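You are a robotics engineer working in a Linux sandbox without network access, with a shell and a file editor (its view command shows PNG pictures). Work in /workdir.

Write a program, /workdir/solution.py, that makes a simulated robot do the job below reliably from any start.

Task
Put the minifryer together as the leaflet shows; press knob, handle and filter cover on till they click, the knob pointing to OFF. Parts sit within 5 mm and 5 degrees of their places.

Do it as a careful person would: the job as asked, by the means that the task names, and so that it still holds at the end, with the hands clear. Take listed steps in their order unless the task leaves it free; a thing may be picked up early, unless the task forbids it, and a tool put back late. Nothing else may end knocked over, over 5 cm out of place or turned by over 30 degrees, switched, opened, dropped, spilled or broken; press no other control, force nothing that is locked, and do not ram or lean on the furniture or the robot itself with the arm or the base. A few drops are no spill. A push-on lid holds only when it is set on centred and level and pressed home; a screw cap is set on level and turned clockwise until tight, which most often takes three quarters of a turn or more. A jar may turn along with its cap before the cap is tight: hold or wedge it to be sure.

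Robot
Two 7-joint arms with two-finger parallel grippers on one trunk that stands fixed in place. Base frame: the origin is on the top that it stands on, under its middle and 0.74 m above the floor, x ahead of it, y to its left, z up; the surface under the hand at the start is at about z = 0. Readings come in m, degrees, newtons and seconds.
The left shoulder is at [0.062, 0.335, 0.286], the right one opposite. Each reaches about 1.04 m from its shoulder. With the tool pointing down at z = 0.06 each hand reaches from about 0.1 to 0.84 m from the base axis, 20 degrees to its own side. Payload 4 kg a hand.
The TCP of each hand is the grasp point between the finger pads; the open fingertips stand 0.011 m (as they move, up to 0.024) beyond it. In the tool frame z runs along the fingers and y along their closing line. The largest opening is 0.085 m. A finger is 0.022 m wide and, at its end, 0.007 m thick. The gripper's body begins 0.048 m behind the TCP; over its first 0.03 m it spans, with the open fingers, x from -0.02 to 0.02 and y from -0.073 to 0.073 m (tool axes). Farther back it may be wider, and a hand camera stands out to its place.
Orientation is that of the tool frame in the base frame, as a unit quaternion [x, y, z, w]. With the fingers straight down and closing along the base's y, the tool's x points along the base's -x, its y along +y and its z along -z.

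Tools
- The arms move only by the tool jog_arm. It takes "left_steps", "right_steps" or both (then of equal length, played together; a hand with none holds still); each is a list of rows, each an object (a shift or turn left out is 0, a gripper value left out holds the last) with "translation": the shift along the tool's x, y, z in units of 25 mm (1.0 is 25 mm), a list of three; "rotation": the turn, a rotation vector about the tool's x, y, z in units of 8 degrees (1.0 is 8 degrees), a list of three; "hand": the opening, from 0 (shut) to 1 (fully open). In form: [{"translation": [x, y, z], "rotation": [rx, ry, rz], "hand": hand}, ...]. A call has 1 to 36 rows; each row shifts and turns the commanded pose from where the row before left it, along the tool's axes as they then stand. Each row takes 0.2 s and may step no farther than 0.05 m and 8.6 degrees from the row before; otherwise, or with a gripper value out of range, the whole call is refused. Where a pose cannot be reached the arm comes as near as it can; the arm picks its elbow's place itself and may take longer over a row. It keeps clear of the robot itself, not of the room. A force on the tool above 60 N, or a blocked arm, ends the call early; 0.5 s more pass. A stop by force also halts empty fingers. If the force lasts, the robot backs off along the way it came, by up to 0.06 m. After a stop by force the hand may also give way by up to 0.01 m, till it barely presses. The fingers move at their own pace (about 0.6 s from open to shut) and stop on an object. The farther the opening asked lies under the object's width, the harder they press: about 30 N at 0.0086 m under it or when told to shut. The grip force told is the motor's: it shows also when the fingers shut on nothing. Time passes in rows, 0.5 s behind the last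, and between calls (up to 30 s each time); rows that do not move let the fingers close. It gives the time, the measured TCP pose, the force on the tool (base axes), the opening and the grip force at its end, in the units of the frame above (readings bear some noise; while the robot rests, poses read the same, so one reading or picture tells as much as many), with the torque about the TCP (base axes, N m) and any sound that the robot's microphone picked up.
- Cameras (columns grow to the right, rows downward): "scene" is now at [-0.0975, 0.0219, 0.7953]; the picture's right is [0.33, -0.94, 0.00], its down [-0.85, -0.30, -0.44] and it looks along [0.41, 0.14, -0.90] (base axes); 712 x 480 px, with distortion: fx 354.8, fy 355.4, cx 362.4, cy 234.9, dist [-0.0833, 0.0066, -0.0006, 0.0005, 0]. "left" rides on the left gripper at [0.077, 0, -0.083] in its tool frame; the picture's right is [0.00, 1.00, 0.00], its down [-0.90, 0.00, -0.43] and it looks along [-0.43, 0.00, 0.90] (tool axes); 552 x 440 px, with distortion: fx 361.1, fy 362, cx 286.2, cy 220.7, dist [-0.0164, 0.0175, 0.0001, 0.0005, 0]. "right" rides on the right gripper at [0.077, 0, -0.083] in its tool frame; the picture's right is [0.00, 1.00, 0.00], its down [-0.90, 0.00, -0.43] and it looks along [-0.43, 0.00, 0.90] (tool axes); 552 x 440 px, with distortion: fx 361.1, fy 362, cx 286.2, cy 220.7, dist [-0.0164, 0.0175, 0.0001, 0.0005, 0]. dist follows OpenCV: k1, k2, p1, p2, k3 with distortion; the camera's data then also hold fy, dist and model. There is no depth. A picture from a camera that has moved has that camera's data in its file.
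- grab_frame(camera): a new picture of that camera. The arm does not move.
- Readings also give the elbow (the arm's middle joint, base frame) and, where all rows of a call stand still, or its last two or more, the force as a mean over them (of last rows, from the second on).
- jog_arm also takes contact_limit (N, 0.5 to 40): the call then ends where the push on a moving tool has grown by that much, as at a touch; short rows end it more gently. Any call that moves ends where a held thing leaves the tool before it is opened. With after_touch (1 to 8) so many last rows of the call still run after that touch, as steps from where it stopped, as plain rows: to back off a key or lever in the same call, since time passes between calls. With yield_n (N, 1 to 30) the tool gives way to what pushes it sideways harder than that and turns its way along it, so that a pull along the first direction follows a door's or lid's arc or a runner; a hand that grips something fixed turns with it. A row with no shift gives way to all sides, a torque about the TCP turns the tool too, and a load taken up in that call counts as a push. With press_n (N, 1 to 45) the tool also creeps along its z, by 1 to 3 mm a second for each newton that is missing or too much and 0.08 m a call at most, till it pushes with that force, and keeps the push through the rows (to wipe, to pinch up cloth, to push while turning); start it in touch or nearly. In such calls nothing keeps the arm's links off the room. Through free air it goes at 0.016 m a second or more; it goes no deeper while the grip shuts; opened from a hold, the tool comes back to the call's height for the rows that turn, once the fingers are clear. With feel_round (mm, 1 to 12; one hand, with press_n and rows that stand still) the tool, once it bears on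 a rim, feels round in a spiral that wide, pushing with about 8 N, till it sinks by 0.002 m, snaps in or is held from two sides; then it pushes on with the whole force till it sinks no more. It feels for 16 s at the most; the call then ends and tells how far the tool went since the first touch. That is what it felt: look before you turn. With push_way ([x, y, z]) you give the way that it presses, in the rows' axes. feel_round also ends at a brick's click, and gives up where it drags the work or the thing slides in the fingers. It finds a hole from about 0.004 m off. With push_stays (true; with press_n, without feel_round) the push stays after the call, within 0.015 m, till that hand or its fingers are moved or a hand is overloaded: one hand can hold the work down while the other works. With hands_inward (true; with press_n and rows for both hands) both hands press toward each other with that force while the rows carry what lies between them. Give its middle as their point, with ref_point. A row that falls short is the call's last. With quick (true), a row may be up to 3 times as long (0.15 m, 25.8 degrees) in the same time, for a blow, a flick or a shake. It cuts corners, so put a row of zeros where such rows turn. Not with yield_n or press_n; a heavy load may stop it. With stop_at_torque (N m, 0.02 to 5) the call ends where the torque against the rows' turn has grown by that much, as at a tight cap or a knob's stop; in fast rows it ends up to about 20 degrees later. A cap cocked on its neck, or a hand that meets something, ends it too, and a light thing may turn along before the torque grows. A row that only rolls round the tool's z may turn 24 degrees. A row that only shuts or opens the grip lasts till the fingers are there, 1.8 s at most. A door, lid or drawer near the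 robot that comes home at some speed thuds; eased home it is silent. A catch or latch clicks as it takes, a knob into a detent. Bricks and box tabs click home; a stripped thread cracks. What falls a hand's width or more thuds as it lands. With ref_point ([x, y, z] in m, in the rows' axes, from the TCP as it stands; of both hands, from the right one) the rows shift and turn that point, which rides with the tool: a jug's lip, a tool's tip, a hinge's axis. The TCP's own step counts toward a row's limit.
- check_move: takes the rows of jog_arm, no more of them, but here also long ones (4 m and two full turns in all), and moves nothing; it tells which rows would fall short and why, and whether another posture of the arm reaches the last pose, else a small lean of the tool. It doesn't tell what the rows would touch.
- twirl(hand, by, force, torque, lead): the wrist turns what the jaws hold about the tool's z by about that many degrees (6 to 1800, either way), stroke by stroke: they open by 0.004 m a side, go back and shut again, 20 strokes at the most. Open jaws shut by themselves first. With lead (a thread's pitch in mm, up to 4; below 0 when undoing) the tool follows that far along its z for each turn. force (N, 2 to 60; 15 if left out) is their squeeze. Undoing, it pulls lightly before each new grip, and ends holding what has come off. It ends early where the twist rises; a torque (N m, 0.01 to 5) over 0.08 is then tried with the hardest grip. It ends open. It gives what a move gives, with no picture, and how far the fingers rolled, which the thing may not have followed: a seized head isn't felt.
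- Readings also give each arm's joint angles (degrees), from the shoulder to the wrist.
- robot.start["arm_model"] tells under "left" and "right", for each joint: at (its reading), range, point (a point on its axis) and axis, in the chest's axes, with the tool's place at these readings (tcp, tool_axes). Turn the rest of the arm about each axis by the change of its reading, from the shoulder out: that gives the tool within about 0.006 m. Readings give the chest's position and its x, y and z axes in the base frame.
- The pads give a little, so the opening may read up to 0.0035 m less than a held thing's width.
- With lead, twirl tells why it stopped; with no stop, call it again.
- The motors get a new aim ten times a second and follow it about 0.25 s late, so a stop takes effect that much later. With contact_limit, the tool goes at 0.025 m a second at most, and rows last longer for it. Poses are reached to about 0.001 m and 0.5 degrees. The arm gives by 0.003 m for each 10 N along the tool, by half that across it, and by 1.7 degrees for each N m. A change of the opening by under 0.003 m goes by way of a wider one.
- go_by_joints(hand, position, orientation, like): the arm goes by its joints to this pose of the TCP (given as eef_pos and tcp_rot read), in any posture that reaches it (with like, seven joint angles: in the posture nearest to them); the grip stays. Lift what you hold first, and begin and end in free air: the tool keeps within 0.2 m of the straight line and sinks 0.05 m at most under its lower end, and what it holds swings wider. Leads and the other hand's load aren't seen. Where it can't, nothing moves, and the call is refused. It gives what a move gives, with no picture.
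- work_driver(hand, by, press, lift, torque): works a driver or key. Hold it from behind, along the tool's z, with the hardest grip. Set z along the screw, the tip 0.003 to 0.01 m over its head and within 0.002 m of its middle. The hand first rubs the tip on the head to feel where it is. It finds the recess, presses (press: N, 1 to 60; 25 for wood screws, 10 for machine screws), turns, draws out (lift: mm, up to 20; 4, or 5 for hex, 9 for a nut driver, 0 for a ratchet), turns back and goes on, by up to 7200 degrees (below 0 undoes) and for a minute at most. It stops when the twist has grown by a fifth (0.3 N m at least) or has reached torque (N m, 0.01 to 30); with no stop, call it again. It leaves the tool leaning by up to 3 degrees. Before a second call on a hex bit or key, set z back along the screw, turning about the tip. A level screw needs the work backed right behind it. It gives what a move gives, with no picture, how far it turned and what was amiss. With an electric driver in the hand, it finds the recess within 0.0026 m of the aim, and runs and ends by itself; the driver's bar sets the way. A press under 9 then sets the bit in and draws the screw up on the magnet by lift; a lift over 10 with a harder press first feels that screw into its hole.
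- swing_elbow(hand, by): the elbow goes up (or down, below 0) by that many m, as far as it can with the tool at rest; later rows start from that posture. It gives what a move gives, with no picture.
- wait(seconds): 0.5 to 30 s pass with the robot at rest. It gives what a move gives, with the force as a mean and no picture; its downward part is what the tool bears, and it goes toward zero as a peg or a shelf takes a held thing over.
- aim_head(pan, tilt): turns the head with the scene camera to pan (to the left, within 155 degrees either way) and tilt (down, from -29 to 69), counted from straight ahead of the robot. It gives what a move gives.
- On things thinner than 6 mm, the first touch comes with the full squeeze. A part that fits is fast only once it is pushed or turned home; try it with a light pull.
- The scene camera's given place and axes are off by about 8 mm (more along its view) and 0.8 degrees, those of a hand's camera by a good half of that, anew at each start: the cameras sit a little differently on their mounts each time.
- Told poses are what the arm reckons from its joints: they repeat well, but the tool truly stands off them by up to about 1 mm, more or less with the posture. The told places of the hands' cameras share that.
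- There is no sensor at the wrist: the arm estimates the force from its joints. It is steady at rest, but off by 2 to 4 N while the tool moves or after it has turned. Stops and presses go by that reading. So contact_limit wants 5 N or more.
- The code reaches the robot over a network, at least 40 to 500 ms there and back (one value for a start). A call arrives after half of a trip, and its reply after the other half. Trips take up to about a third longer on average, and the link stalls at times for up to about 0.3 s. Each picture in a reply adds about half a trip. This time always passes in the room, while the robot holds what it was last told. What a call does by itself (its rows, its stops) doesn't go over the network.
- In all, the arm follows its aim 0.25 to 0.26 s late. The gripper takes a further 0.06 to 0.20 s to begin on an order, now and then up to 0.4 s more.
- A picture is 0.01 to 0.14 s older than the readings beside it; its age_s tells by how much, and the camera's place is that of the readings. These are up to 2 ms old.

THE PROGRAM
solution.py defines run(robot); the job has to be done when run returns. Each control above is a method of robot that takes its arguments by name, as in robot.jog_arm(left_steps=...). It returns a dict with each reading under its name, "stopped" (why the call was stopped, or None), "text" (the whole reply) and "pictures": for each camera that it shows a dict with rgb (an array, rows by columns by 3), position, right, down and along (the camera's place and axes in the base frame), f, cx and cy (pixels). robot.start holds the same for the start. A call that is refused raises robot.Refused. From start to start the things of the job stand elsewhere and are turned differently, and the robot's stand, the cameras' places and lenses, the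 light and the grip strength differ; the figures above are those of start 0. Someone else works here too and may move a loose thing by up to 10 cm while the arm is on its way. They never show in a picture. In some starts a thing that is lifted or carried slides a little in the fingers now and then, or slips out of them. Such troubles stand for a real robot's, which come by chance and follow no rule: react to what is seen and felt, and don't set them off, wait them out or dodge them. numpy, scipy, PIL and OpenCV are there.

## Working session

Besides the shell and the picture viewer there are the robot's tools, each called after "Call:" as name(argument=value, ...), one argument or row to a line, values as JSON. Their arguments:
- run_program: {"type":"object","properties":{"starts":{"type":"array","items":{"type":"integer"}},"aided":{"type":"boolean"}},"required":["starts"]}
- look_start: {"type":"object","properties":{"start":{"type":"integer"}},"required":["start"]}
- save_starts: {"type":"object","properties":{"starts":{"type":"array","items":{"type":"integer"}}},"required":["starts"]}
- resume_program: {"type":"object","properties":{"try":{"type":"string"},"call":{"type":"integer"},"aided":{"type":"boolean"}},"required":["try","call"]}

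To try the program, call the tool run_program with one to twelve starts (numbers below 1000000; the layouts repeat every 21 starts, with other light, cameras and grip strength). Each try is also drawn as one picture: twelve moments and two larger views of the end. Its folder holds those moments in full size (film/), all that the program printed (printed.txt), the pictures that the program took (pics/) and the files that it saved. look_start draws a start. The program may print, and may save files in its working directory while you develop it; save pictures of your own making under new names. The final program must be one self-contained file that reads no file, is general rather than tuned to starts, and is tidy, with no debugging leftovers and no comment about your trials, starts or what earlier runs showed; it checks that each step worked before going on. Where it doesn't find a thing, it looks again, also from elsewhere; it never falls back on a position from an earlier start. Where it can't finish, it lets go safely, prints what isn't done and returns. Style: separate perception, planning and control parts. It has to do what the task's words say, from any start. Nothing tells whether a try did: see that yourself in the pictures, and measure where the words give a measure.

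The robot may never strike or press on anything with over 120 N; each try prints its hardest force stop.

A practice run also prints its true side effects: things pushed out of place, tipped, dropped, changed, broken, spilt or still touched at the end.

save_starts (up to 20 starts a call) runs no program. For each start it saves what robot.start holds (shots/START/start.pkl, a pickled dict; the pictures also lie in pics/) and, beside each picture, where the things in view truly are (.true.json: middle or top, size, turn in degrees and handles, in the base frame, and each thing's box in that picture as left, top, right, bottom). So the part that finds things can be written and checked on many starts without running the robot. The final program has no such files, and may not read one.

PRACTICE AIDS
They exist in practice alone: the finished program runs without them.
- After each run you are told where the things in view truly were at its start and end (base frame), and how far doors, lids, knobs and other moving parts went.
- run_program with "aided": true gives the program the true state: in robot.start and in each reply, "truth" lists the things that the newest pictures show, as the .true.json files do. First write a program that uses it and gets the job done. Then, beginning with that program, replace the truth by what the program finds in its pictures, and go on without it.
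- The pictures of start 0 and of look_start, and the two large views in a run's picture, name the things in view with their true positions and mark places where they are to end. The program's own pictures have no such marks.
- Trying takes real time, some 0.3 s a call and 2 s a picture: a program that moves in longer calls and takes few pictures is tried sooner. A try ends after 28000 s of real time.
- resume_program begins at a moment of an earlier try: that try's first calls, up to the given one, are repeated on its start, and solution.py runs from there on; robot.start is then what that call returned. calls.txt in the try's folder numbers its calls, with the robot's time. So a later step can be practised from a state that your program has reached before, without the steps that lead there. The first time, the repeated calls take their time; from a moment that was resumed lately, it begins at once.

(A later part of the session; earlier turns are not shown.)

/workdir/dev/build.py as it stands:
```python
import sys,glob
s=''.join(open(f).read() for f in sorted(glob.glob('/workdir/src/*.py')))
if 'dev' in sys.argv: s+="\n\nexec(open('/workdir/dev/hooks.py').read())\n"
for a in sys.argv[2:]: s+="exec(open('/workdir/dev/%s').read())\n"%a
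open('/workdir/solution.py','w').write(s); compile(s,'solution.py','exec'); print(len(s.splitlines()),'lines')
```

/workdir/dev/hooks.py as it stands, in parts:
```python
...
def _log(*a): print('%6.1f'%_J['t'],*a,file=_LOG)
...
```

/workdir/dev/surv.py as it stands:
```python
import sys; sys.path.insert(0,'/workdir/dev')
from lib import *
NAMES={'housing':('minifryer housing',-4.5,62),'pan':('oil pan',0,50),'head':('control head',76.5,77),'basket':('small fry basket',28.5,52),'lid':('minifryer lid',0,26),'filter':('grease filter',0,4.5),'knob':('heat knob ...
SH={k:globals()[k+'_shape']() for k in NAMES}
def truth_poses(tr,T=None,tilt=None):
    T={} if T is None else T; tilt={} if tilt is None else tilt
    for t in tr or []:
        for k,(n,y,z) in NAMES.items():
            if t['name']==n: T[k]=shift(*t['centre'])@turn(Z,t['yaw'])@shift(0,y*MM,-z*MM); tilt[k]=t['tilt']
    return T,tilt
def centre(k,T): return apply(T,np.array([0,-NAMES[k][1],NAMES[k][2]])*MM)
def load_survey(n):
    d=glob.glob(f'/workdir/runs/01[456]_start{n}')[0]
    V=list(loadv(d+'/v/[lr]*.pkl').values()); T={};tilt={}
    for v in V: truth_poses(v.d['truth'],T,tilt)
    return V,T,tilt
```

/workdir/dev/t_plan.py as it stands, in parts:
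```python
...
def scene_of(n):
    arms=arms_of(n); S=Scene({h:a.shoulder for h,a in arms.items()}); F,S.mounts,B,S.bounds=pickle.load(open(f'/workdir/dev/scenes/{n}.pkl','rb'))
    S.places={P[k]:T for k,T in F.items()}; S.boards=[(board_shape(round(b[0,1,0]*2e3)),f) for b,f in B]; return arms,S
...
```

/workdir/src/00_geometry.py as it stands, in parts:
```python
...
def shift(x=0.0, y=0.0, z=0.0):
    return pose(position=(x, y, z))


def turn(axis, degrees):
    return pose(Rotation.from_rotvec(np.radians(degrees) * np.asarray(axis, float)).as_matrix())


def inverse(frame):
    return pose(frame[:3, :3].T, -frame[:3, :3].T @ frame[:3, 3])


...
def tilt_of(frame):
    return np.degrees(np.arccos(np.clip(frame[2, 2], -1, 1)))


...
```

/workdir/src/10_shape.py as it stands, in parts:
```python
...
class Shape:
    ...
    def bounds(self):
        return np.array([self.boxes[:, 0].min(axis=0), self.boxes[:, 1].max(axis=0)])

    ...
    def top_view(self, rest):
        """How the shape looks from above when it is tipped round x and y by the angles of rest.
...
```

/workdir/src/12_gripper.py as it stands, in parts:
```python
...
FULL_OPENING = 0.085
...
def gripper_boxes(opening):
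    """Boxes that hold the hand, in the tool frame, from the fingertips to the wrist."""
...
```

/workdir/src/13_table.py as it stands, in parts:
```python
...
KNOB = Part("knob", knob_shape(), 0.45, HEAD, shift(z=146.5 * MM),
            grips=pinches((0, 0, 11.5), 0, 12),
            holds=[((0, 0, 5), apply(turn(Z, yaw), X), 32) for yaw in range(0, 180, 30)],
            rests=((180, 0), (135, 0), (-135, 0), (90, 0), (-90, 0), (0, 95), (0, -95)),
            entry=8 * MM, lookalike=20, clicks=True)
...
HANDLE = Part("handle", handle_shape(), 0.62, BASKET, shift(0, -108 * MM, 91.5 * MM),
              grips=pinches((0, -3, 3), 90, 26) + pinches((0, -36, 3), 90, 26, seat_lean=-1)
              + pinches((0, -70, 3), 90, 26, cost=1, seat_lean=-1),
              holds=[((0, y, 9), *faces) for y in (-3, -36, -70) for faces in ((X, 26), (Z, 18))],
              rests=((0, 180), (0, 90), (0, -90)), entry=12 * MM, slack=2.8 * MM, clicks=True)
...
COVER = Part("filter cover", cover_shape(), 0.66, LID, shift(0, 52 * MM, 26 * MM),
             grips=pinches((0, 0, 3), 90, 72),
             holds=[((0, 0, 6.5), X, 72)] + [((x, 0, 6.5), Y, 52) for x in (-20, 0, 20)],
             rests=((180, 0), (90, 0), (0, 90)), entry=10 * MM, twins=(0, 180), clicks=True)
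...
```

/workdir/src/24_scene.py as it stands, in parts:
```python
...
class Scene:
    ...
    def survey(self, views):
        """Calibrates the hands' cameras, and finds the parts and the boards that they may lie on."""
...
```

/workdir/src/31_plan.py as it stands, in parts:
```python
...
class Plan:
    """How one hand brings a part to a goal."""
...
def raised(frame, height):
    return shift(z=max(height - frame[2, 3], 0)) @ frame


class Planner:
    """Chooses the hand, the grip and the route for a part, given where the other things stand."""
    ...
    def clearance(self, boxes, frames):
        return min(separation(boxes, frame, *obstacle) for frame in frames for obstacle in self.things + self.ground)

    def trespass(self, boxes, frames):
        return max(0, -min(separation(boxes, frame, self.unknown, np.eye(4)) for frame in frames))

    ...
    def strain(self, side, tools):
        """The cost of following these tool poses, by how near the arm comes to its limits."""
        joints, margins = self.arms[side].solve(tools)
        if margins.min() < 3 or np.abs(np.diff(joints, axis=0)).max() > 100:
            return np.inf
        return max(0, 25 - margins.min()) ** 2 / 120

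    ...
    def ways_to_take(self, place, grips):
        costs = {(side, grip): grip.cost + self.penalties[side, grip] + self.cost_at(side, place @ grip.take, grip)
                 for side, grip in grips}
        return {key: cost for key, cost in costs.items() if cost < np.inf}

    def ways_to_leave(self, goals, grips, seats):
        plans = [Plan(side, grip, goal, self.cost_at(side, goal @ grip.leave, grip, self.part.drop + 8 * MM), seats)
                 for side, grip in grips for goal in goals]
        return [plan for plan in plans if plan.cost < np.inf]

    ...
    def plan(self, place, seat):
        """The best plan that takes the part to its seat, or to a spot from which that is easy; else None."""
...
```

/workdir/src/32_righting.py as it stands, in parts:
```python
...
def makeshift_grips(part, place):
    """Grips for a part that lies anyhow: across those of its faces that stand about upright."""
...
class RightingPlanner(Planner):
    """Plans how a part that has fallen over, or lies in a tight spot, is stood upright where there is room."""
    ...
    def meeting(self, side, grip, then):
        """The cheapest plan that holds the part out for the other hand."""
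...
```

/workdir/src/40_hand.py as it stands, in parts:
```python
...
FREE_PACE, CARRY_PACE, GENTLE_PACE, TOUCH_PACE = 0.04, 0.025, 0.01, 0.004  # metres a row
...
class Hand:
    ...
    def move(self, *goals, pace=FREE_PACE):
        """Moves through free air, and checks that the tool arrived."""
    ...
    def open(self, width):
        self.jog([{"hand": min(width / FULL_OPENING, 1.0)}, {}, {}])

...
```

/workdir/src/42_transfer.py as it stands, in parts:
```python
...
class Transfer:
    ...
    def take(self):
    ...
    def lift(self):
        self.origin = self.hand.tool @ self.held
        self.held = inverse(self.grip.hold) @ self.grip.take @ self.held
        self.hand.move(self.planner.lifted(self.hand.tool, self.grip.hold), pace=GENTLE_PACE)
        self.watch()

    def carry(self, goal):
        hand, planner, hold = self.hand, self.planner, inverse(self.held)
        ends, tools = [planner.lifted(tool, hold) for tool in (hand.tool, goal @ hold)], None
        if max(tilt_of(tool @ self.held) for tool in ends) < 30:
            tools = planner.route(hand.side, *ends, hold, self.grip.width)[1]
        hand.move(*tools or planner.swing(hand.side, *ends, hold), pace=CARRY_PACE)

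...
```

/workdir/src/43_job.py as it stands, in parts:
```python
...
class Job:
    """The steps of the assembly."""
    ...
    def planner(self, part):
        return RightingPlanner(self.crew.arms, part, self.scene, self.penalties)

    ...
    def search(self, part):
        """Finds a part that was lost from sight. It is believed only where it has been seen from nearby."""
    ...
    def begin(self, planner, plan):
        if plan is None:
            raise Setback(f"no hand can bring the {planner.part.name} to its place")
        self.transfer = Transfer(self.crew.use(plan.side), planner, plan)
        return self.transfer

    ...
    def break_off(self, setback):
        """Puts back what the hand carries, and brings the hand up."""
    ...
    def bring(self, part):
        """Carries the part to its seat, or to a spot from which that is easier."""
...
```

View /workdir/runs/023_start84/film.png

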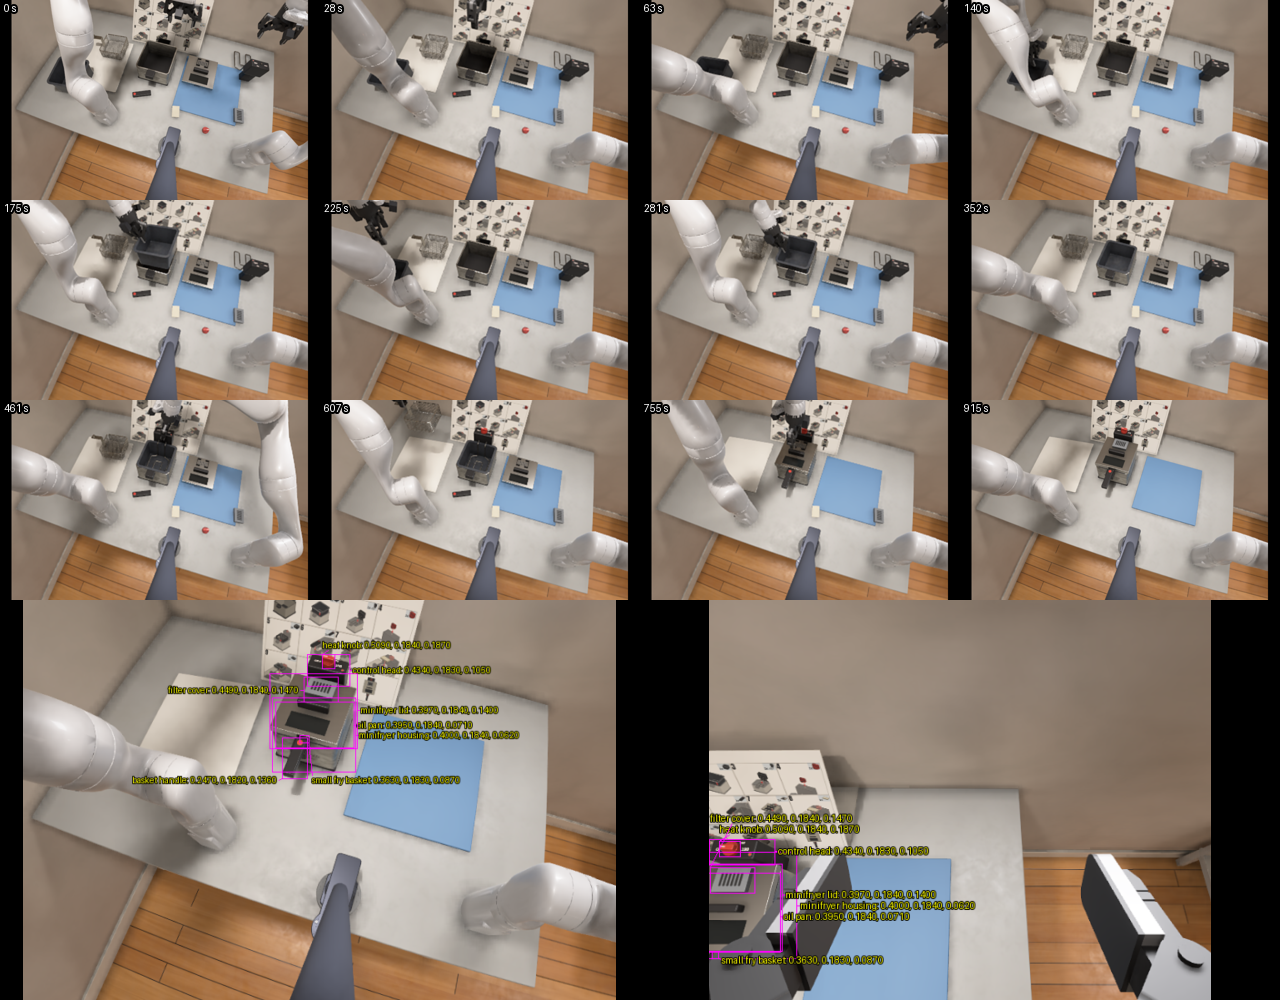

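```bash
cd /workdir; cat src/12_gripper.py src/13_table.py src/30_arm.py src/23_find.py; cat dev/x_meet.py | head -20
```

```text
CAMERA_MOUNT = pose(np.array([[0, -0.9026, -0.4305], [1, 0, 0], [0, -0.4305, 0.9026]]), (0.077, 0, -0.083))
FULL_OPENING = 0.085
TIP_BOXES, FINGER_BOXES = 4, 16  # how many of the hand's boxes make up its fingertips, and its fingers


def fingertip(opening):
    """How far the fingertips stand beyond the TCP at this opening."""
    return np.sqrt(0.0575 ** 2 - (opening / 2 - 0.0057) ** 2) - 0.033


@lru_cache(64)
def gripper_boxes(opening):
    """Boxes that hold the hand, in the tool frame, from the fingertips to the wrist."""
    half, tip = opening / 2 / MM, fingertip(opening) / MM
    knuckle = 62 + half / 7
    finger = [(span(11), (half, half + 7), (tip - 38, tip)),
              (span(8), (half + 7, half + 13), (tip - 38, tip - 5)),
              (span(19), (half + 3, half + 20), (tip - 54, tip - 37)),
              (span(14), (half + 18, half + 31), (tip - 56, tip - 43))]
    for share in (0.25, 0.5, 0.75, 1):
        outer = half + 31 + share * (knuckle - half - 31)
        inner = (half + 3) * (1 - share)
        finger.append((span(19), (inner, max(outer + 3, half + 26)), (tip - 62 - 36 * share, tip - 46 - 34 * share)))
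    hand = Shape(1)
    for xs, ys, zs in finger:
        for side in (-1, 1):
            hand.box(xs, side * np.array(ys), zs)
    hand.box(span(20), span(30), (-100, -48))
    hand.post(0, 0, 39, (-350, -95))
    hand.box((-56, -30), span(18), (-122, -82))
    hand.box((66, 102), span(13), (-114, -79))
    hand.box((38, 70), span(5), (-126, -100))
    hand.box((38, 82), span(46), (-175, -138))
    return hand.boxes


def stand_shape(shoulders):
    """Boxes that hold the mast of the scene camera and the columns of the arms."""
    stand = Shape(1)
    stand.box((-80, 40), span(55), (0, 100))
    stand.box((-100, 60), span(30), (80, 170))
    stand.box((-200, 10), span(30), (100, 900))
    for x, y, z in np.array(shoulders) / MM:
        stand.post(x, y, 46, (0, z))
        stand.post(x, y, 56, span(50, z))
    return stand


RIM = np.array([78.5, 0, 99]) * MM  # the middle of the pan's flange on one side


@dataclass(eq=False, repr=False)
class Grip:
    """Tool poses in a part's frame: as the part is taken, as it hangs in the fingers, as it is left."""
    take: np.ndarray
    hold: np.ndarray
    leave: np.ndarray
    width: float
    cost: float
    play: float = 6 * MM  # between each open finger and the part
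    seats: bool = True  # whether it is fit for putting the part on its seat, or only for moving it


def pinch(point, yaw, width, lean):
    """The tool pose with the lowest corner of the fingertips at the height of the point.

    At yaw 0 the fingers close along y; the hand leans about that line.
    """
    tips = np.array(point) * MM + 11 * MM * abs(np.sin(np.radians(lean))) * Z
    return shift(*tips) @ turn(Z, yaw) @ turn(Y, lean) @ shift(z=fingertip(width * MM)) @ turn(Y, 180)


def pinches(point, yaw, width, cost=0, seat_lean=30):
    """The grips on two parallel faces of a part, from either side and at several leans."""
    return [Grip(*[pinch(point, yaw + side, width, lean)] * 3, width * MM, cost + (lean / 17) ** 2,
                 seats=abs(lean) <= seat_lean) for side in (0, 180) for lean in range(-50, 51, 10)]


def rim_grips():
    """The pan is held by its flange, and hangs from it till its wall rests on the outer fingertip.

    A deep grip hooks the flange over the outer pad. It needs less slant, but does not fit into the housing.
    """
    grips = []
    for side, yaw, lean in itertools.product((0, 180), (90, -90), (0, -15, 15)):
        rim, fingers = turn(Z, side) @ shift(*RIM), pinch((0, 0, -30), yaw, 10.7, lean)
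        tools = [rim @ turn(Y, slant) @ fingers for slant in (17, 18.5, 0)]
        grips.append(Grip(*tools, 10.7 * MM, abs(lean) / 5, play=12 * MM))
    for side, yaw, slant in itertools.product((0, 90, 180, 270), (90, -90), (8, 0)):
        rim, fingers = turn(Z, side) @ shift(*RIM) @ shift(5 * MM * bool(side % 180)), pinch((0, 0, -50), yaw, 8, 0)
        tools = [rim @ turn(Y, angle) @ fingers for angle in (slant, 8, 8)]
        grips.append(Grip(*tools, 8 * MM, (8 - slant) / 8, play=12 * MM, seats=False))
    return grips


@dataclass(eq=False, repr=False)
class Part:
    name: str
    shape: Shape
    threshold: float  # the score at which it counts as seen
    host: "Part" = None  # what it is put on
    seat: np.ndarray = None  # its place in the host's frame
    grips: list = ()  # for when it stands upright
    holds: list = ()  # for when it lies anyhow: a point between two faces, their normal and their distance
    rests: tuple = ()  # the turns round x and y in which it may lie after a fall, besides upright
    floor: float = None  # the height of a level face that fallen parts may come to lie on
    entry: float = 0.0  # how far above its seat it first meets the host
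    drop: float = 0.0  # how far above its seat the fingers are stopped, and let go
    shy: float = 0.0  # how far in front of its seat it comes down, to pass the control head
    slack: float = np.inf  # off its seat by more than this, it is shifted to the middle
    twins: tuple = (0,)  # the turns that leave it the same
    lookalike: int = 90  # turned by multiples of this, it may be mistaken for itself
    clicks: bool = False


HOUSING = Part("housing", housing_shape(), 0.48)
PAN = Part("pan", pan_shape(), 0.5, HOUSING, shift(z=21 * MM),
           grips=rim_grips(),
           holds=[((side * 78.5, 0, 78), X, 10.7) for side in (-1, 1)] + [((0, side * 83.5, 78), Y, 10.7) for side in (-1, 1)],
           rests=((84, 0), (0, 84)), floor=3 * MM, entry=103 * MM, slack=1.6 * MM, twins=(0, 180))
HEAD = Part("control head", head_shape(), 0.5, HOUSING, shift(0, 113 * MM, 28 * MM),
            grips=pinches((0, 0, 113), 0, 46),
            holds=[((x, 0, z), Y, 46) for x in (-15, 0, 15) for z in (90, 118)] + [((0, 0, 50), X, 58)],
            rests=((-90, 0), (0, 90), (0, -90)), entry=94 * MM, slack=3.2 * MM)
KNOB = Part("knob", knob_shape(), 0.45, HEAD, shift(z=146.5 * MM),
            grips=pinches((0, 0, 11.5), 0, 12),
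            holds=[((0, 0, 5), apply(turn(Z, yaw), X), 32) for yaw in range(0, 180, 30)],
            rests=((180, 0), (135, 0), (-135, 0), (90, 0), (-90, 0), (0, 95), (0, -95)),
            entry=8 * MM, lookalike=20, clicks=True)
BASKET = Part("basket", basket_shape(), 0.5, HOUSING, shift(0, -4.5 * MM, 35 * MM),
              grips=pinches((0, -77, 82), 90, 22, seat_lean=10),
              holds=[((0, y, 89), X, 22) for y in (-77, -108)],
              rests=((-90, 0), (0, 90), (0, -90), (166, 0)), floor=2 * MM, entry=87 * MM, drop=4 * MM)
HANDLE = Part("handle", handle_shape(), 0.62, BASKET, shift(0, -108 * MM, 91.5 * MM),
              grips=pinches((0, -3, 3), 90, 26) + pinches((0, -36, 3), 90, 26, seat_lean=-1)
              + pinches((0, -70, 3), 90, 26, cost=1, seat_lean=-1),
              holds=[((0, y, 9), *faces) for y in (-3, -36, -70) for faces in ((X, 26), (Z, 18))],
              rests=((0, 180), (0, 90), (0, -90)), entry=12 * MM, slack=2.8 * MM, clicks=True)
LID = Part("lid", lid_shape(), 0.6, HOUSING, shift(z=114 * MM),
           grips=pinches((0, -8, 31), 0, 16),
           holds=[((0, -8, 39), Y, 16)],
           floor=26 * MM, entry=8 * MM, shy=6 * MM, slack=2.5 * MM)
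FILTER = Part("filter", filter_shape(), 0.55, LID, shift(0, 52 * MM, 26 * MM),
              grips=pinches((0, 0, 3), 90, 57, seat_lean=20) + pinches((0, 0, 3), 0, 37, cost=2, seat_lean=20),
              holds=[((0, 0, 4.3), X, 57), ((-15, 0, 4.3), Y, 37), ((15, 0, 4.3), Y, 37)],
              rests=((90, 0), (0, 90)), entry=10 * MM, drop=6.5 * MM, twins=(0, 180))
COVER = Part("filter cover", cover_shape(), 0.66, LID, shift(0, 52 * MM, 26 * MM),
             grips=pinches((0, 0, 3), 90, 72),
             holds=[((0, 0, 6.5), X, 72)] + [((x, 0, 6.5), Y, 52) for x in (-20, 0, 20)],
             rests=((180, 0), (90, 0), (0, 90)), entry=10 * MM, twins=(0, 180), clicks=True)

STEPS = PAN, HEAD, KNOB, BASKET, HANDLE, LID, FILTER, COVER
PLAINEST_FIRST = LID, HOUSING, PAN, HEAD, BASKET, COVER, HANDLE, KNOB, FILTER


# ======================================================================
# Planning
# ======================================================================

class Arm:
    """The kinematics of one arm, with its elbow kept upright over the line from shoulder to wrist."""

    def __init__(self, model, chest):
        self.limits = np.array(model["range"])
        frame, points, axes = chest, [], []
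        for point, axis, angle in zip(np.array(model["point"]), unit(np.array(model["axis"])), model["at"]):
            points.append(apply(frame, point))
            axes.append(frame[:3, :3] @ axis)
            frame = frame @ shift(*point) @ turn(axis, -angle) @ shift(*-point)
        # With all joints at zero the arm stands straight up, and its axes lie along z and y by turns.
        self.upright = frame @ pose(Rotation.from_matrix(np.array(model["tool_axes"]).T).as_matrix(), model["tcp"])
        self.signs = np.sign(np.sum(axes, axis=1))
        self.shoulder = np.r_[points[0][:2], points[1][2]]
        self.upper, self.fore = points[3][2] - points[1][2], points[5][2] - points[3][2]
        self.offset = points[5][1] - self.shoulder[1]
        self.wrist_in_tool = np.append(apply(inverse(self.upright), points[5]), 1)

    def reach(self, tools):
        """From the shoulder to the wrist."""
        return tools[..., :3, :] @ self.wrist_in_tool - self.shoulder

    def tool(self, joints):
        """The tool pose at these joint angles."""
        swing, pitch, _, elbow, *wrist = joints * self.signs
        frame = shift(*self.shoulder) @ turn(Z, swing) @ turn(Y, pitch) @ shift(0, self.offset, self.upper)
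        frame = frame @ turn(Y, elbow) @ shift(z=self.fore) @ turn(Z, wrist[0]) @ turn(Y, wrist[1]) @ turn(Z, wrist[2])
        return frame @ pose(self.upright[:3, :3]) @ shift(*-self.wrist_in_tool[:3])

    def solve(self, tools):
        """For tool poses: the joint angles, and their margins (degrees; below 0 if out of reach)."""
        tools = np.array(tools)
        x, y, z = self.reach(tools).T
        out = np.sqrt(np.maximum(x * x + y * y - self.offset ** 2, 1e-6))
        cosine = (out * out + z * z - self.upper ** 2 - self.fore ** 2) / (2 * self.upper * self.fore)
        elbow = np.arccos(np.clip(cosine, -1, 1))
        swing = np.arctan2(y, x) - np.arctan2(self.offset, out)
        pitch = np.arctan2(out, z) - np.arctan2(self.fore * np.sin(elbow), self.upper + self.fore * np.cos(elbow))
        forearm = Rotation.from_euler("ZY", np.c_[swing, pitch + elbow])
        wrist = forearm.inv().as_matrix() @ tools[:, :3, :3] @ self.upright[:3, :3].T
        angles = np.c_[swing, pitch, 0 * swing, elbow, np.arctan2(wrist[:, 1, 2], wrist[:, 0, 2]),
                       np.arccos(np.clip(wrist[:, 2, 2], -1, 1)), np.arctan2(wrist[:, 2, 1], -wrist[:, 2, 0])]
        angles = wrap(np.degrees(angles))
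        joints = angles * self.signs
        room = np.minimum(joints - self.limits[:, 0], self.limits[:, 1] - joints)
        room[:, 3] = np.minimum(4 * room[:, 3], angles[:, 3] - 12)  # neither folded nor straight
        room[:, 5] = np.minimum(room[:, 5], angles[:, 5] - 5)
        return joints, room.min(axis=1)


TABLE = np.array([[-0.03, -0.8, 0.004], [0.72, 0.85, 0.004]])  # two corners of the area where things are looked for
BINS = 12  # edge directions told apart


def edge_map(view, keep, height, corner, size, cell):
    """For each direction, a plan of where the view shows such an edge, taken to lie at this height."""
    _, *rays, quality = (values[keep] for values in view.edges)
    eye, rays = view.pose[:3, 3], [ray @ view.pose[:3, :3].T for ray in rays]
    here, ahead = (eye[:2] + ray[:, :2] * (height - eye[2]) / np.minimum(ray[:, 2:], -1e-3) for ray in rays)
    cells = np.round((here - corner) / cell).astype(int)
    inside = np.all((cells >= 0) & (cells < size), axis=1)
    direction = np.arctan2(*(ahead - here)[inside].T[::-1]) / np.pi * BINS
    maps = np.zeros((BINS, *size), np.uint8)
    for rounding in (np.floor, np.ceil):
        maps[(rounding(direction).astype(int) % BINS, *cells[inside].T)] = 100 * quality[inside]
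    maps = np.array([cv2.dilate(layer, None) for layer in maps])
    maps = np.array([np.maximum(layer, cv2.dilate(layer, None) // 2) for layer in maps], np.int16)
    clutter = maps.sum(axis=0, dtype=np.int16) // BINS
    return np.concatenate([maps - clutter, [np.minimum(clutter, 60) - 40]])


def propose(shape, view, others, rest, floor, count=3):
    """The poses, resting so on that floor, at which the shape's upper edges agree best with one view."""
    cell = 4 * MM if np.ptp(shape.bounds, axis=0).max() > 0.12 else 2 * MM
    resting, outline, directions = shape.top_view(rest)
    points, ground = np.concatenate([outline, apply(resting, shape.mesh)]), floor[0, 2]
    heights = np.round(points[:, 2] / (2 * cell)) * 2 * cell + ground
    pad = int(np.linalg.norm(points[:, :2], axis=1).max() / cell) + 2
    grid = np.stack(np.meshgrid(*(np.arange(*ends, 0.02) for ends in floor.T[:2]), [heights.mean()]), -1).reshape(-1, 3)
    seen = grid[view.sees(grid) & (np.linalg.norm(grid - view.pose[:3, 3], axis=1) < 0.8), :2]
    if not len(seen):
        return []
    covered = 255 - view.free
    for other, place in others:
        tops = apply(place, box_corners(other.boxes))[..., 2].max(axis=1)
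        covered |= view.silhouette(other.boxes[tops > ground + 3 * MM], place)
    keep = cv2.dilate(covered, None, iterations=2).T[tuple(view.edges[0].T)] == 0
    corner = seen.min(axis=0) - 0.02
    rows, columns = size = ((np.ptp(seen, axis=0) + 0.04) / cell).astype(int)
    maps = {z: edge_map(view, keep, z, corner - pad * cell, size + 2 * pad, cell) for z in set(heights)}
    best, best_yaw = np.zeros(size, np.int16), np.zeros(size, np.float32)
    for yaw in np.linspace(0, 360, 3 * pad + 8, endpoint=False):
        offsets = np.round(apply(turn(Z, yaw), points)[:, :2] / cell).astype(int) + pad
        layers = list(np.round((directions + yaw) / 180 * BINS).astype(int) % BINS) + [BINS] * len(shape.mesh)
        total = np.zeros(size, np.int16)
        for (x, y), layer, z in zip(offsets, layers, heights):
            total += maps[z][layer, x:x + rows, y:y + columns]
        best_yaw[total > best] = yaw
        best = np.maximum(best, total)
    found = []
    for _ in range(count):
        x, y = np.unravel_index(best.argmax(), size)
        frame = shift(*(corner + cell * np.array([x, y])), ground) @ turn(Z, best_yaw[x, y]) @ resting
        found.append(Fit(frame, best[x, y] / 100 / len(outline), 1))
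        best[max(x - 8, 0):x + 9, max(y - 8, 0):y + 9] = 0
    return found


def find(shape, views, others, stiffness=upright_prior(4, 4, 5, 5), rest=(0, 0), floor=TABLE):
    """The pose, resting about so on that floor, at which the shape fits the views best."""
    proposals = [fit for view in views for fit in propose(shape, view, others, rest, floor)]
    proposals.sort(key=lambda fit: -fit.score)
    return best_fit(shape, [proposal.frame for proposal in proposals[:10]], views, stiffness, others)


def orient(shape, frame, views, others, step, roll=0):
    """The best fit among the shape's turns round its middle, which may look much alike."""
    middle = shift(*shape.bounds.mean(axis=0))
    guesses = [frame @ middle @ turn(Y, roll) @ turn(Z, yaw) @ inverse(middle) for yaw in range(0, 360, step)]
    return best_fit(shape, guesses, views, upright_prior(3, 3, 5, 10), others)


def _run(self):
    self.survey(); S=self.scene; C=self.crew
    global ATTEMPTS; ATTEMPTS=4
    with suppress(DeadEnd): self.install(PAN)
    rng=np.random.default_rng(int(S.places[HOUSING][0,3]*1e6))
    for part in (KNOB,HANDLE,COVER,FILTER,BASKET,HEAD,LID):
      try:
        pl=self.planner(part); t=self.begin(pl,pl.plan(S.places[part],S.seat(part) if part.host is HOUSING else S.home(part))); a=t.hand
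        t.take(); t.lift(); up=a.tool; t.rise(); perch=a.tool
        b=C.hands['left' if a.side=='right' else 'right']; sg=1 if a.side=='left' else -1
        A=pose(np.array([Z,np.cross(-sg*Y,Z),-sg*Y]).T,(.40,sg*.02,.42))
        a.travel(A); a.picture(); _log('X own',part.name,_J['n'])
        B=A@shift(z=.05)@turn(X,180); d=.12 if part in(KNOB,HANDLE,COVER,FILTER) else .25
        b.reply=a.reply; b.travel(B@shift(z=-d)@turn(Z,-90*sg)); b.picture(); _log('X other',part.name,_J['n'])
        if d<.2:
            try: b.move(B@shift(z=-.03)@turn(Z,-90*sg),pace=GENTLE_PACE); b.picture(); b.feel_to(B@shift(z=.012)@turn(Z,-90*sg))
            except Setback as e: pass
            _log('X near',(inverse(a.tool)@b.tool)[:3,3].round(4),b.reply['text'][:0])
            b.move(B@shift(z=-d)@turn(Z,-90*sg))
        b.travel(station(b.side,*REST)); a.reply=b.reply
```

```bash
cd /workdir && cat > dev/x_flip.py <<'E'
def _run(self):
    self.survey(); S=self.scene; C=self.crew
    for part in (KNOB,HANDLE,COVER):
      try:
        pl=self.planner(part); place=S.places[part]
        takes=pl.ways_to_take(place,itertools.product(pl.arms,makeshift_grips(part,place))); best=(np.inf,)
        for (side,grip),cost in takes.items():
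            lean=180-tilt_of(grip.take)
            if lean<25: continue
            for spot in pl.free_spots:
              for sg in (1,-1):
                m=shift(*part.shape.bounds.mean(axis=0))
                t=shift(z=.075)@spot@grip.take@turn(Y,sg*(lean+88))
                if abs(180-tilt_of(t)-88)>3 or t[2,0]<0: continue
                c=cost*.2+pl.strain(side,[t,raised(t,.25)])-lean/10
                if c<best[0] and pl.clearance(gripper_boxes(FULL_OPENING),[t,t@shift(z=-.1),raised(t,.15)])>.01 and not pl.trespass(gripper_boxes(FULL_OPENING),[t]): best=(c,side,grip,t)
        if len(best)==1: _log('X none',part.name); continue
        _,side,grip,tool=best
        t=self.begin(pl,Plan(side,grip,tool@inverse(grip.take),0,False)); t.take(); t.lift(); up=t.hand.tool
        t.carry(t.plan.goal); t.hand.move(tool,pace=CARRY_PACE); t.hand.open(FULL_OPENING); S.places[part]=t.plan.goal; t.held=None
        t.hand.move(raised(tool,.33)); self.transfer=None
        _log('X dropped',part.name)
        self.search(part)
        for k in range(3):
            if tilt_of(S.places[part])<30: break
            try: self.bring(part)
            except Setback as e: self.break_off(e); self.search(part)
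        _log('X end',part.name,'tilt',tilt_of(S.places[part]))
      except (Setback,DeadEnd) as e:
        _log('X fail',e); self.break_off(e)
Job.run=_run
E
python dev/build.py dev x_flip.py
```

```text
2015 lines
```

Call:
run_program(
  starts=[42,45],
  aided=true,
)

```text
start 42: the program ran to its end; ended at 201 s after 64 calls; force stops 0; side effects: none; picture: runs/024_start42/film.png
truly, at the start (base frame, m): minifryer housing middle [0.4, 0.184, 0.062], turned -90.0 degrees; oil pan middle [0.184, 0.585, 0.058], turned 7.0 degrees; control head middle [0.561, -0.297, 0.084], turned 98.0 degrees; small fry basket middle [0.439, 0.491, 0.06], turned -175.0 degrees; minifryer lid middle [0.435, -0.051, 0.034], turned -90.0 degrees; grease filter middle [0.178, 0.018, 0.01], turned 14.0 degrees; heat knob middle [0.131, -0.146, 0.011], turned 107.0 degrees; basket handle middle [0.22, 0.214, 0.009], turned 25.0 degrees; filter cover middle [0.251, -0.292, 0.013], turned -171.0 degrees; minifryer leaflet middle [0.65, 0.193, 0.133], turned -89.0 degrees; blue prep board middle [0.365, -0.121, 0.004], turned -90.0 degrees
truly, at the end (base frame, m): minifryer housing middle [0.4, 0.184, 0.062], turned -90.0 degrees; oil pan middle [0.184, 0.585, 0.058], turned 7.0 degrees; control head middle [0.561, -0.297, 0.084], turned 98.0 degrees; small fry basket middle [0.439, 0.491, 0.06], turned -175.0 degrees; minifryer lid middle [0.435, -0.051, 0.034], turned -90.0 degrees; grease filter middle [0.178, 0.018, 0.01], turned 14.0 degrees; heat knob middle [0.131, -0.146, 0.011], turned 107.0 degrees; basket handle middle [0.22, 0.214, 0.009], turned 25.0 degrees; filter cover middle [0.251, -0.292, 0.013], turned -171.0 degrees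; blue prep board middle [0.365, -0.121, 0.004], turned -90.0 degrees

start 45: the program ran to its end; ended at 102 s after 32 calls; force stops 0; side effects: none; picture: runs/024_start45/film.png
truly, at the start (base frame, m): minifryer housing middle [0.4, 0.234, 0.062], turned -90.0 degrees; oil pan middle [0.184, 0.552, 0.057], turned -146.0 degrees; control head middle [0.438, -0.285, 0.086], turned 143.0 degrees; small fry basket middle [0.46, 0.493, 0.06], turned -180.0 degrees; minifryer lid middle [0.424, -0.052, 0.034], turned -93.0 degrees; grease filter middle [0.241, -0.062, 0.013], turned 107.0 degrees; heat knob middle [0.264, -0.147, 0.019], turned -88.0 degrees; basket handle middle [0.187, 0.384, 0.016], turned 118.0 degrees; filter cover middle [0.179, 0.129, 0.007], turned 142.0 degrees; blue prep board middle [0.35, -0.118, 0.004], turned -93.0 degrees; minifryer leaflet middle [0.649, 0.207, 0.133], turned -90.0 degrees
truly, at the end (base frame, m): minifryer housing middle [0.4, 0.234, 0.062], turned -90.0 degrees; oil pan middle [0.184, 0.552, 0.057], turned -146.0 degrees; control head middle [0.438, -0.285, 0.086], turned 143.0 degrees; small fry basket middle [0.46, 0.493, 0.06], turned -180.0 degrees; minifryer lid middle [0.424, -0.052, 0.034], turned -93.0 degrees; grease filter middle [0.241, -0.062, 0.013], turned 107.0 degrees; heat knob middle [0.264, -0.147, 0.019], turned -88.0 degrees; basket handle middle [0.187, 0.384, 0.016], turned 118.0 degrees; filter cover middle [0.179, 0.129, 0.007], turned 142.0 degrees; blue prep board middle [0.35, -0.118, 0.004], turned -93.0 degrees
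```

```bash
cd /workdir && tail -15 runs/024_start42/log.txt | cut -c1-200; tail -5 runs/024_start45/log.txt | cut -c1-200; grep -n accept runs/024_start42/log.txt | cut -c1-150 | head -30
```

```text
  86.7   v10 accept knob False   err(-0.8 -0.6 -1.3 yaw 0.2 tilt 2.2/0)
  86.7   v10 accept filter False   err(-0.1 -1.5 -1.3 yaw -0.0 tilt 9.1/10)
 200.4   v20 accept lid False   err(-0.4 -0.5 -1.9 yaw -0.0 tilt 0.1/0)
 200.4   v20 accept housing False   err(-0.5 -0.2 0.4 yaw -0.0 tilt 0.1/0)
 200.4   v20 accept pan False   err(-0.5 -0.5 0.4 yaw -0.4 tilt 0.2/0)
 200.4   v20 accept control head False   err(-1.4 0.8 -1.1 yaw 0.5 tilt 8.7/8)
 200.4   v20 accept basket False   err(-0.0 -1.6 1.6 yaw -0.1 tilt 0.7/0)
 200.4   v20 accept filter cover False   err(-0.3 -0.5 -1.1 yaw 0.7 tilt 11.8/12)
 200.4   v20 accept handle False   err(-0.9 -0.1 -0.5 yaw 0.1 tilt 2.4/0)
 200.4   v20 accept knob False   err(-0.6 -0.6 -1.3 yaw -0.1 tilt 2.3/0)
 200.4   v20 accept filter False   err(-0.4 -0.6 -1.8 yaw -0.6 tilt 9.4/10)
 200.4 X none knob
 200.4 X none handle
 200.4 X none filter cover
 200.4 END real 224 s pan TRUE(-401 -211 -13 yaw -83 tilt 0) control head TRUE(492 -23 -21 yaw -172 tilt 8) knob TRUE(330 -378 -174 yaw -163 tilt 0) basket TRUE(-279 50 -27 yaw -85 tilt 0) handle TRUE
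 101.4   v10 accept filter False   err(0.3 -1.2 -1.3 yaw 0.1 tilt 0.2/0)
 101.4 X none knob
 101.4 X none handle
 101.4 X none filter cover
 101.4 END real 101 s pan TRUE(-318 -211 -14 yaw -56 tilt 4) control head TRUE(580 -117 -19 yaw -127 tilt 6) knob TRUE(381 -245 -166 yaw 2 tilt 0) basket TRUE(-230 69 -27 yaw -90 tilt 0) handle TRUE(-
1:  86.7   v10 accept lid False   err(-0.2 -0.4 -2.2 yaw 0.0 tilt 0.2/0)
2:  86.7   v10 accept housing False   err(-0.3 -0.0 0.1 yaw 0.1 tilt 0.2/0)
3:  86.7   v10 accept pan False   err(0.1 -1.7 1.2 yaw -0.3 tilt 0.4/0)
4:  86.7   v10 accept basket False   err(-0.4 -2.1 2.0 yaw -0.3 tilt 0.2/0)
5:  86.7   v10 accept filter cover False   err(0.5 -0.7 -0.4 yaw 0.8 tilt 11.1/12)
6:  86.7   v10 accept handle False   err(-1.0 -0.4 -0.8 yaw 0.1 tilt 1.1/0)
7:  86.7   v10 accept knob False   err(-0.8 -0.6 -1.3 yaw 0.2 tilt 2.2/0)
8:  86.7   v10 accept filter False   err(-0.1 -1.5 -1.3 yaw -0.0 tilt 9.1/10)
9: 200.4   v20 accept lid False   err(-0.4 -0.5 -1.9 yaw -0.0 tilt 0.1/0)
10: 200.4   v20 accept housing False   err(-0.5 -0.2 0.4 yaw -0.0 tilt 0.1/0)
11: 200.4   v20 accept pan False   err(-0.5 -0.5 0.4 yaw -0.4 tilt 0.2/0)
12: 200.4   v20 accept control head False   err(-1.4 0.8 -1.1 yaw 0.5 tilt 8.7/8)
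13: 200.4   v20 accept basket False   err(-0.0 -1.6 1.6 yaw -0.1 tilt 0.7/0)
14: 200.4   v20 accept filter cover False   err(-0.3 -0.5 -1.1 yaw 0.7 tilt 11.8/12)
15: 200.4   v20 accept handle False   err(-0.9 -0.1 -0.5 yaw 0.1 tilt 2.4/0)
16: 200.4   v20 accept knob False   err(-0.6 -0.6 -1.3 yaw -0.1 tilt 2.3/0)
17: 200.4   v20 accept filter False   err(-0.4 -0.6 -1.8 yaw -0.6 tilt 9.4/10)
```

```bash
cd /workdir/dev && cat lib.py | head -40; cat t_right.py
```

```text
import glob,pickle,sys,os,re,time
def source(maxn='99'):
    return ''.join(open(f).read() for f in sorted(glob.glob('/workdir/src/*.py')) if os.path.basename(f)[:2]<=maxn)
for _f in sorted(glob.glob('/workdir/src/*.py')): exec(compile(open(_f).read(),_f,'exec'))
np.set_printoptions(suppress=True,linewidth=200)
def loadv(pat):
    out={}
    for f in sorted(glob.glob(pat)):
        d=pickle.load(open(f,'rb')); v=View(d,d['hand'] if d['hand']!='scene' else None,d['width'] or 0); v.name=f.split('/')[-1][:-4]; v.d={k:x for k,x in d.items() if k!='rgb'}; out[v.name]=v
    return out
def draw(view,traces,scale=2,crop=True,gam=0.7,size=None,label=''):
    im=(255*(view.rgb[:,:,::-1]/255)**gam).astype('u1')
    px=np.concatenate([t.pixels for t in traces]) if traces else np.zeros((0,2))
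    lo=np.array([0,0]);hi=np.array(im.shape[1::-1])
    if crop and len(px): lo=np.maximum(px.min(0)-15,0).astype(int);hi=np.minimum(px.max(0)+15,hi).astype(int)
    if size: scale=size/max(hi-lo)
    im=cv2.resize(im[lo[1]:hi[1],lo[0]:hi[0]],None,fx=scale,fy=scale,interpolation=cv2.INTER_CUBIC)
    for t in traces:
        if not len(t.index): continue
        o,w=match(*t.search(3),np.zeros(len(t.index)),0.8)
        for p,k in zip(t.pixels,w):
            cv2.circle(im,tuple(np.round(((p-lo+.5)*scale-.5)*8).astype(int).tolist()),8,(0,255,0) if k>.5 else (255,0,255),-1,cv2.LINE_AA,3)
    if view.hand: im=im[::-1,::-1].copy()
    cv2.putText(im,label or getattr(view,'name',''),(2,11),0,.4,(0,255,255))
    return im
def sheet(f,ims,cols):
    rr=[]
    for k in range(0,len(ims),cols):
        r=ims[k:k+cols];H=max(i.shape[0] for i in r); rr.append(np.hstack([cv2.copyMakeBorder(i,0,H-i.shape[0],0,2,0) for i in r]))
    W=max(i.shape[1] for i in rr); cv2.imwrite(f,np.vstack([cv2.copyMakeBorder(i,0,2,0,W-i.shape[1],0) for i in rr]))
def ortho(view,T,ax,c,u,v,s=3,gam=0.6,g=10):
    U,W=np.meshgrid(np.arange(u[0],u[1],1/s),np.arange(v[1],v[0],-1/s))
    P=np.zeros(U.shape+(3,)); a,b=[i for i in range(3) if i!=ax]; P[...,a]=U;P[...,b]=W;P[...,ax]=c
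    im=cv2.remap((255*(view.rgb[:,:,::-1]/255)**gam).astype('u1'),view.project(apply(T,P*MM))[0].astype('f4'),None,cv2.INTER_CUBIC)
    ov=im.copy()
    for k in range(-300,300,g):
        cv2.line(ov,(int((k-u[0])*s),0),(int((k-u[0])*s),9999),(0,255,0),1); cv2.line(ov,(0,int((v[1]-k)*s)),(9999,int((v[1]-k)*s)),(0,255,0),1)
    im=cv2.addWeighted(im,.75,ov,.25,0)
    for k in range(-300,300,2*g):
        cv2.putText(im,str(k),(int((k-u[0])*s)+1,10),0,.35,(0,0,255)); cv2.putText(im,str(k),(0,int((v[1]-k)*s)-1),0,.35,(0,0,255))
from t_plan import *
rng=np.random.default_rng(0)
for n in map(int,sys.argv[1:]):
    arms,S=scene_of(n)
    for p in STEPS:
        line='';t0=time.time()
        for rest in p.rests:
            pl=RightingPlanner(arms,p,S,defaultdict(float)); c=apply(S.places[p],p.shape.bounds.mean(axis=0)*(1,1,0))
            T=shift(*c[:2],.008)@turn(Z,rng.uniform(0,360))@p.shape.top_view(rest)[0]; r=pl.plan_righting(T)
            line+=' %s:%s'%(rest,r and '%.1f%s'%(r.cost,'P' if r.then else ''))
        print(n,p.name,line.replace(', ',','),'%.0fs'%(time.time()-t0)); S.places[p]=S.seat(p); S.fryer.append(p)
```

```bash
cd /workdir && cat > dev/x_flip.py <<'E'
def _flip(pl,place,seat):
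    part=pl.part; flip=part.shape.top_view(part.rests[0])[0]
    takes=pl.ways_to_take(place,itertools.product(pl.arms,makeshift_grips(part,place)))
    goals=[spot@shift(*part.shape.bounds.mean(axis=0)[:2])@flip for spot in pl.free_spots]
    plans=sorted(pl.ways_to_leave(goals,list(itertools.product(pl.arms,makeshift_grips(part,flip))),False),key=lambda p:-p.cost)
    st={(p.side,p.grip):p for p in plans}; best=None
    pairs=[(takes[side,grip]+then.grip.cost+then.cost,side,grip,then) for side,grip in takes for then in st.values() if then.side!=side]
    for cost,*pair in sorted(pairs,key=lambda p:p[0]):
        if best and cost>best.cost-.3: break
        plan=pl.meeting(*pair)
        if plan.cost+cost<(best.cost if best else np.inf): best=replace(plan,cost=plan.cost+cost)
    _log('X flip',part.name,best and best.cost); return best
def _run(self):
    self.survey(); S=self.scene; C=self.crew; plan=Planner.plan
    for part in (KNOB,HANDLE,COVER):
      try:
        Planner.plan=_flip
        try: self.bring(part)
        except Setback as e: self.break_off(e); self.search(part)
        Planner.plan=plan
        _log('X flipped',part.name,'tilt',tilt_of(S.places[part]))
        for k in range(3):
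            if tilt_of(S.places[part])<30: break
            try: self.bring(part)
            except Setback as e: self.break_off(e); self.search(part)
        _log('X end',part.name,'tilt',tilt_of(S.places[part]))
      except (Setback,DeadEnd) as e:
        _log('X fail',e); self.break_off(e)
Job.run=_run
E
python dev/build.py dev x_flip.py; cd dev; cat > /tmp/t.py <<'E'
from t_plan import *
_log=print
exec(open('/workdir/dev/x_flip.py').read())
arms,S=scene_of(45)
for p in (KNOB,HANDLE,COVER):
    t0=time.time(); _flip(RightingPlanner(arms,p,S,defaultdict(float)),S.places[p],None); print(time.time()-t0)
E
PYTHONPATH=. python /tmp/t.py 2>&1 | tail
```

```text
2015 lines
  File "/workdir/dev/t_plan.py", line 1, in <module>
    from surv import *
  File "/workdir/dev/surv.py", line 2, in <module>
    from lib import *
  File "/workdir/dev/lib.py", line 4, in <module>
    for _f in sorted(glob.glob('/workdir/src/*.py')): exec(compile(open(_f).read(),_f,'exec'))
                                                      ~~~~^^^^^^^^^^^^^^^^^^^^^^^^^^^^^^^^^^^^
  File "/workdir/src/00_geometry.py", line 13, in <module>
    import cv2
ModuleNotFoundError: No module named 'cv2'
```

```bash
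cd /workdir/dev; cp /tmp/t.py tmp.py; python tmp.py 2>&1 | tail
```

```text
X flip knob 2.069841269716198
43.50544714927673
X flip handle None
6.69487452507019
X flip filter cover 1.718930722678016
14.494892120361328
```

Call:
run_program(
  starts=[45,47],
  aided=true,
)

```text
start 45: the program ran to its end; ended at 461 s after 145 calls; force stops 0; side effects: none; picture: runs/025_start45/film.png
truly, at the start (base frame, m): minifryer housing middle [0.4, 0.234, 0.062], turned -90.0 degrees; oil pan middle [0.184, 0.552, 0.057], turned -146.0 degrees; control head middle [0.438, -0.285, 0.086], turned 143.0 degrees; small fry basket middle [0.46, 0.493, 0.06], turned -180.0 degrees; minifryer lid middle [0.424, -0.052, 0.034], turned -93.0 degrees; grease filter middle [0.241, -0.062, 0.013], turned 107.0 degrees; heat knob middle [0.264, -0.147, 0.019], turned -88.0 degrees; basket handle middle [0.187, 0.384, 0.016], turned 118.0 degrees; filter cover middle [0.179, 0.129, 0.007], turned 142.0 degrees; blue prep board middle [0.35, -0.118, 0.004], turned -93.0 degrees; minifryer leaflet middle [0.649, 0.207, 0.133], turned -90.0 degrees
truly, at the end (base frame, m): minifryer housing middle [0.4, 0.234, 0.062], turned -90.0 degrees; oil pan middle [0.184, 0.552, 0.057], turned -146.0 degrees; control head middle [0.438, -0.285, 0.086], turned 143.0 degrees; small fry basket middle [0.46, 0.493, 0.06], turned -180.0 degrees; minifryer lid middle [0.424, -0.052, 0.034], turned -93.0 degrees; grease filter middle [0.241, -0.062, 0.013], turned 107.0 degrees; heat knob middle [0.272, -0.21, 0.019], turned -69.0 degrees; basket handle middle [0.187, 0.384, 0.016], turned 118.0 degrees; filter cover middle [0.246, 0.128, 0.007], turned 134.0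 degrees; blue prep board middle [0.35, -0.118, 0.004], turned -93.0 degrees

start 47: the program ran to its end; ended at 583 s after 215 calls; force stops 0; side effects: none; picture: runs/025_start47/film.png
truly, at the start (base frame, m): minifryer housing middle [0.311, 0.213, 0.062], turned -94.0 degrees; oil pan middle [0.203, 0.561, 0.058], turned 78.0 degrees; control head middle [0.498, -0.24, 0.085], turned -32.0 degrees; small fry basket middle [0.453, 0.575, 0.06], turned 50.0 degrees; minifryer lid middle [0.435, -0.001, 0.034], turned -90.0 degrees; grease filter middle [0.215, 0.03, 0.013], turned 34.0 degrees; heat knob middle [0.17, -0.3, 0.011], turned 152.0 degrees; basket handle middle [0.187, 0.419, 0.016], turned 109.0 degrees; filter cover middle [0.163, -0.182, 0.011], turned 161.0 degrees; blue prep board middle [0.365, -0.071, 0.004], turned -90.0 degrees; minifryer leaflet middle [0.645, 0.234, 0.133], turned -90.0 degrees
truly, at the end (base frame, m): minifryer housing middle [0.311, 0.213, 0.062], turned -94.0 degrees; oil pan middle [0.203, 0.561, 0.058], turned 78.0 degrees; control head middle [0.498, -0.24, 0.085], turned -32.0 degrees; minifryer lid middle [0.435, -0.001, 0.034], turned -90.0 degrees; grease filter middle [0.215, 0.03, 0.013], turned 34.0 degrees; heat knob middle [0.244, -0.101, 0.019], turned -9.0 degrees; basket handle middle [0.187, 0.419, 0.016], turned 109.0 degrees; filter cover middle [0.36, -0.18, 0.015], turned 135.0 degrees; blue prep board middle [0.365, -0.071, 0.004], turned -90.0 degrees
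```

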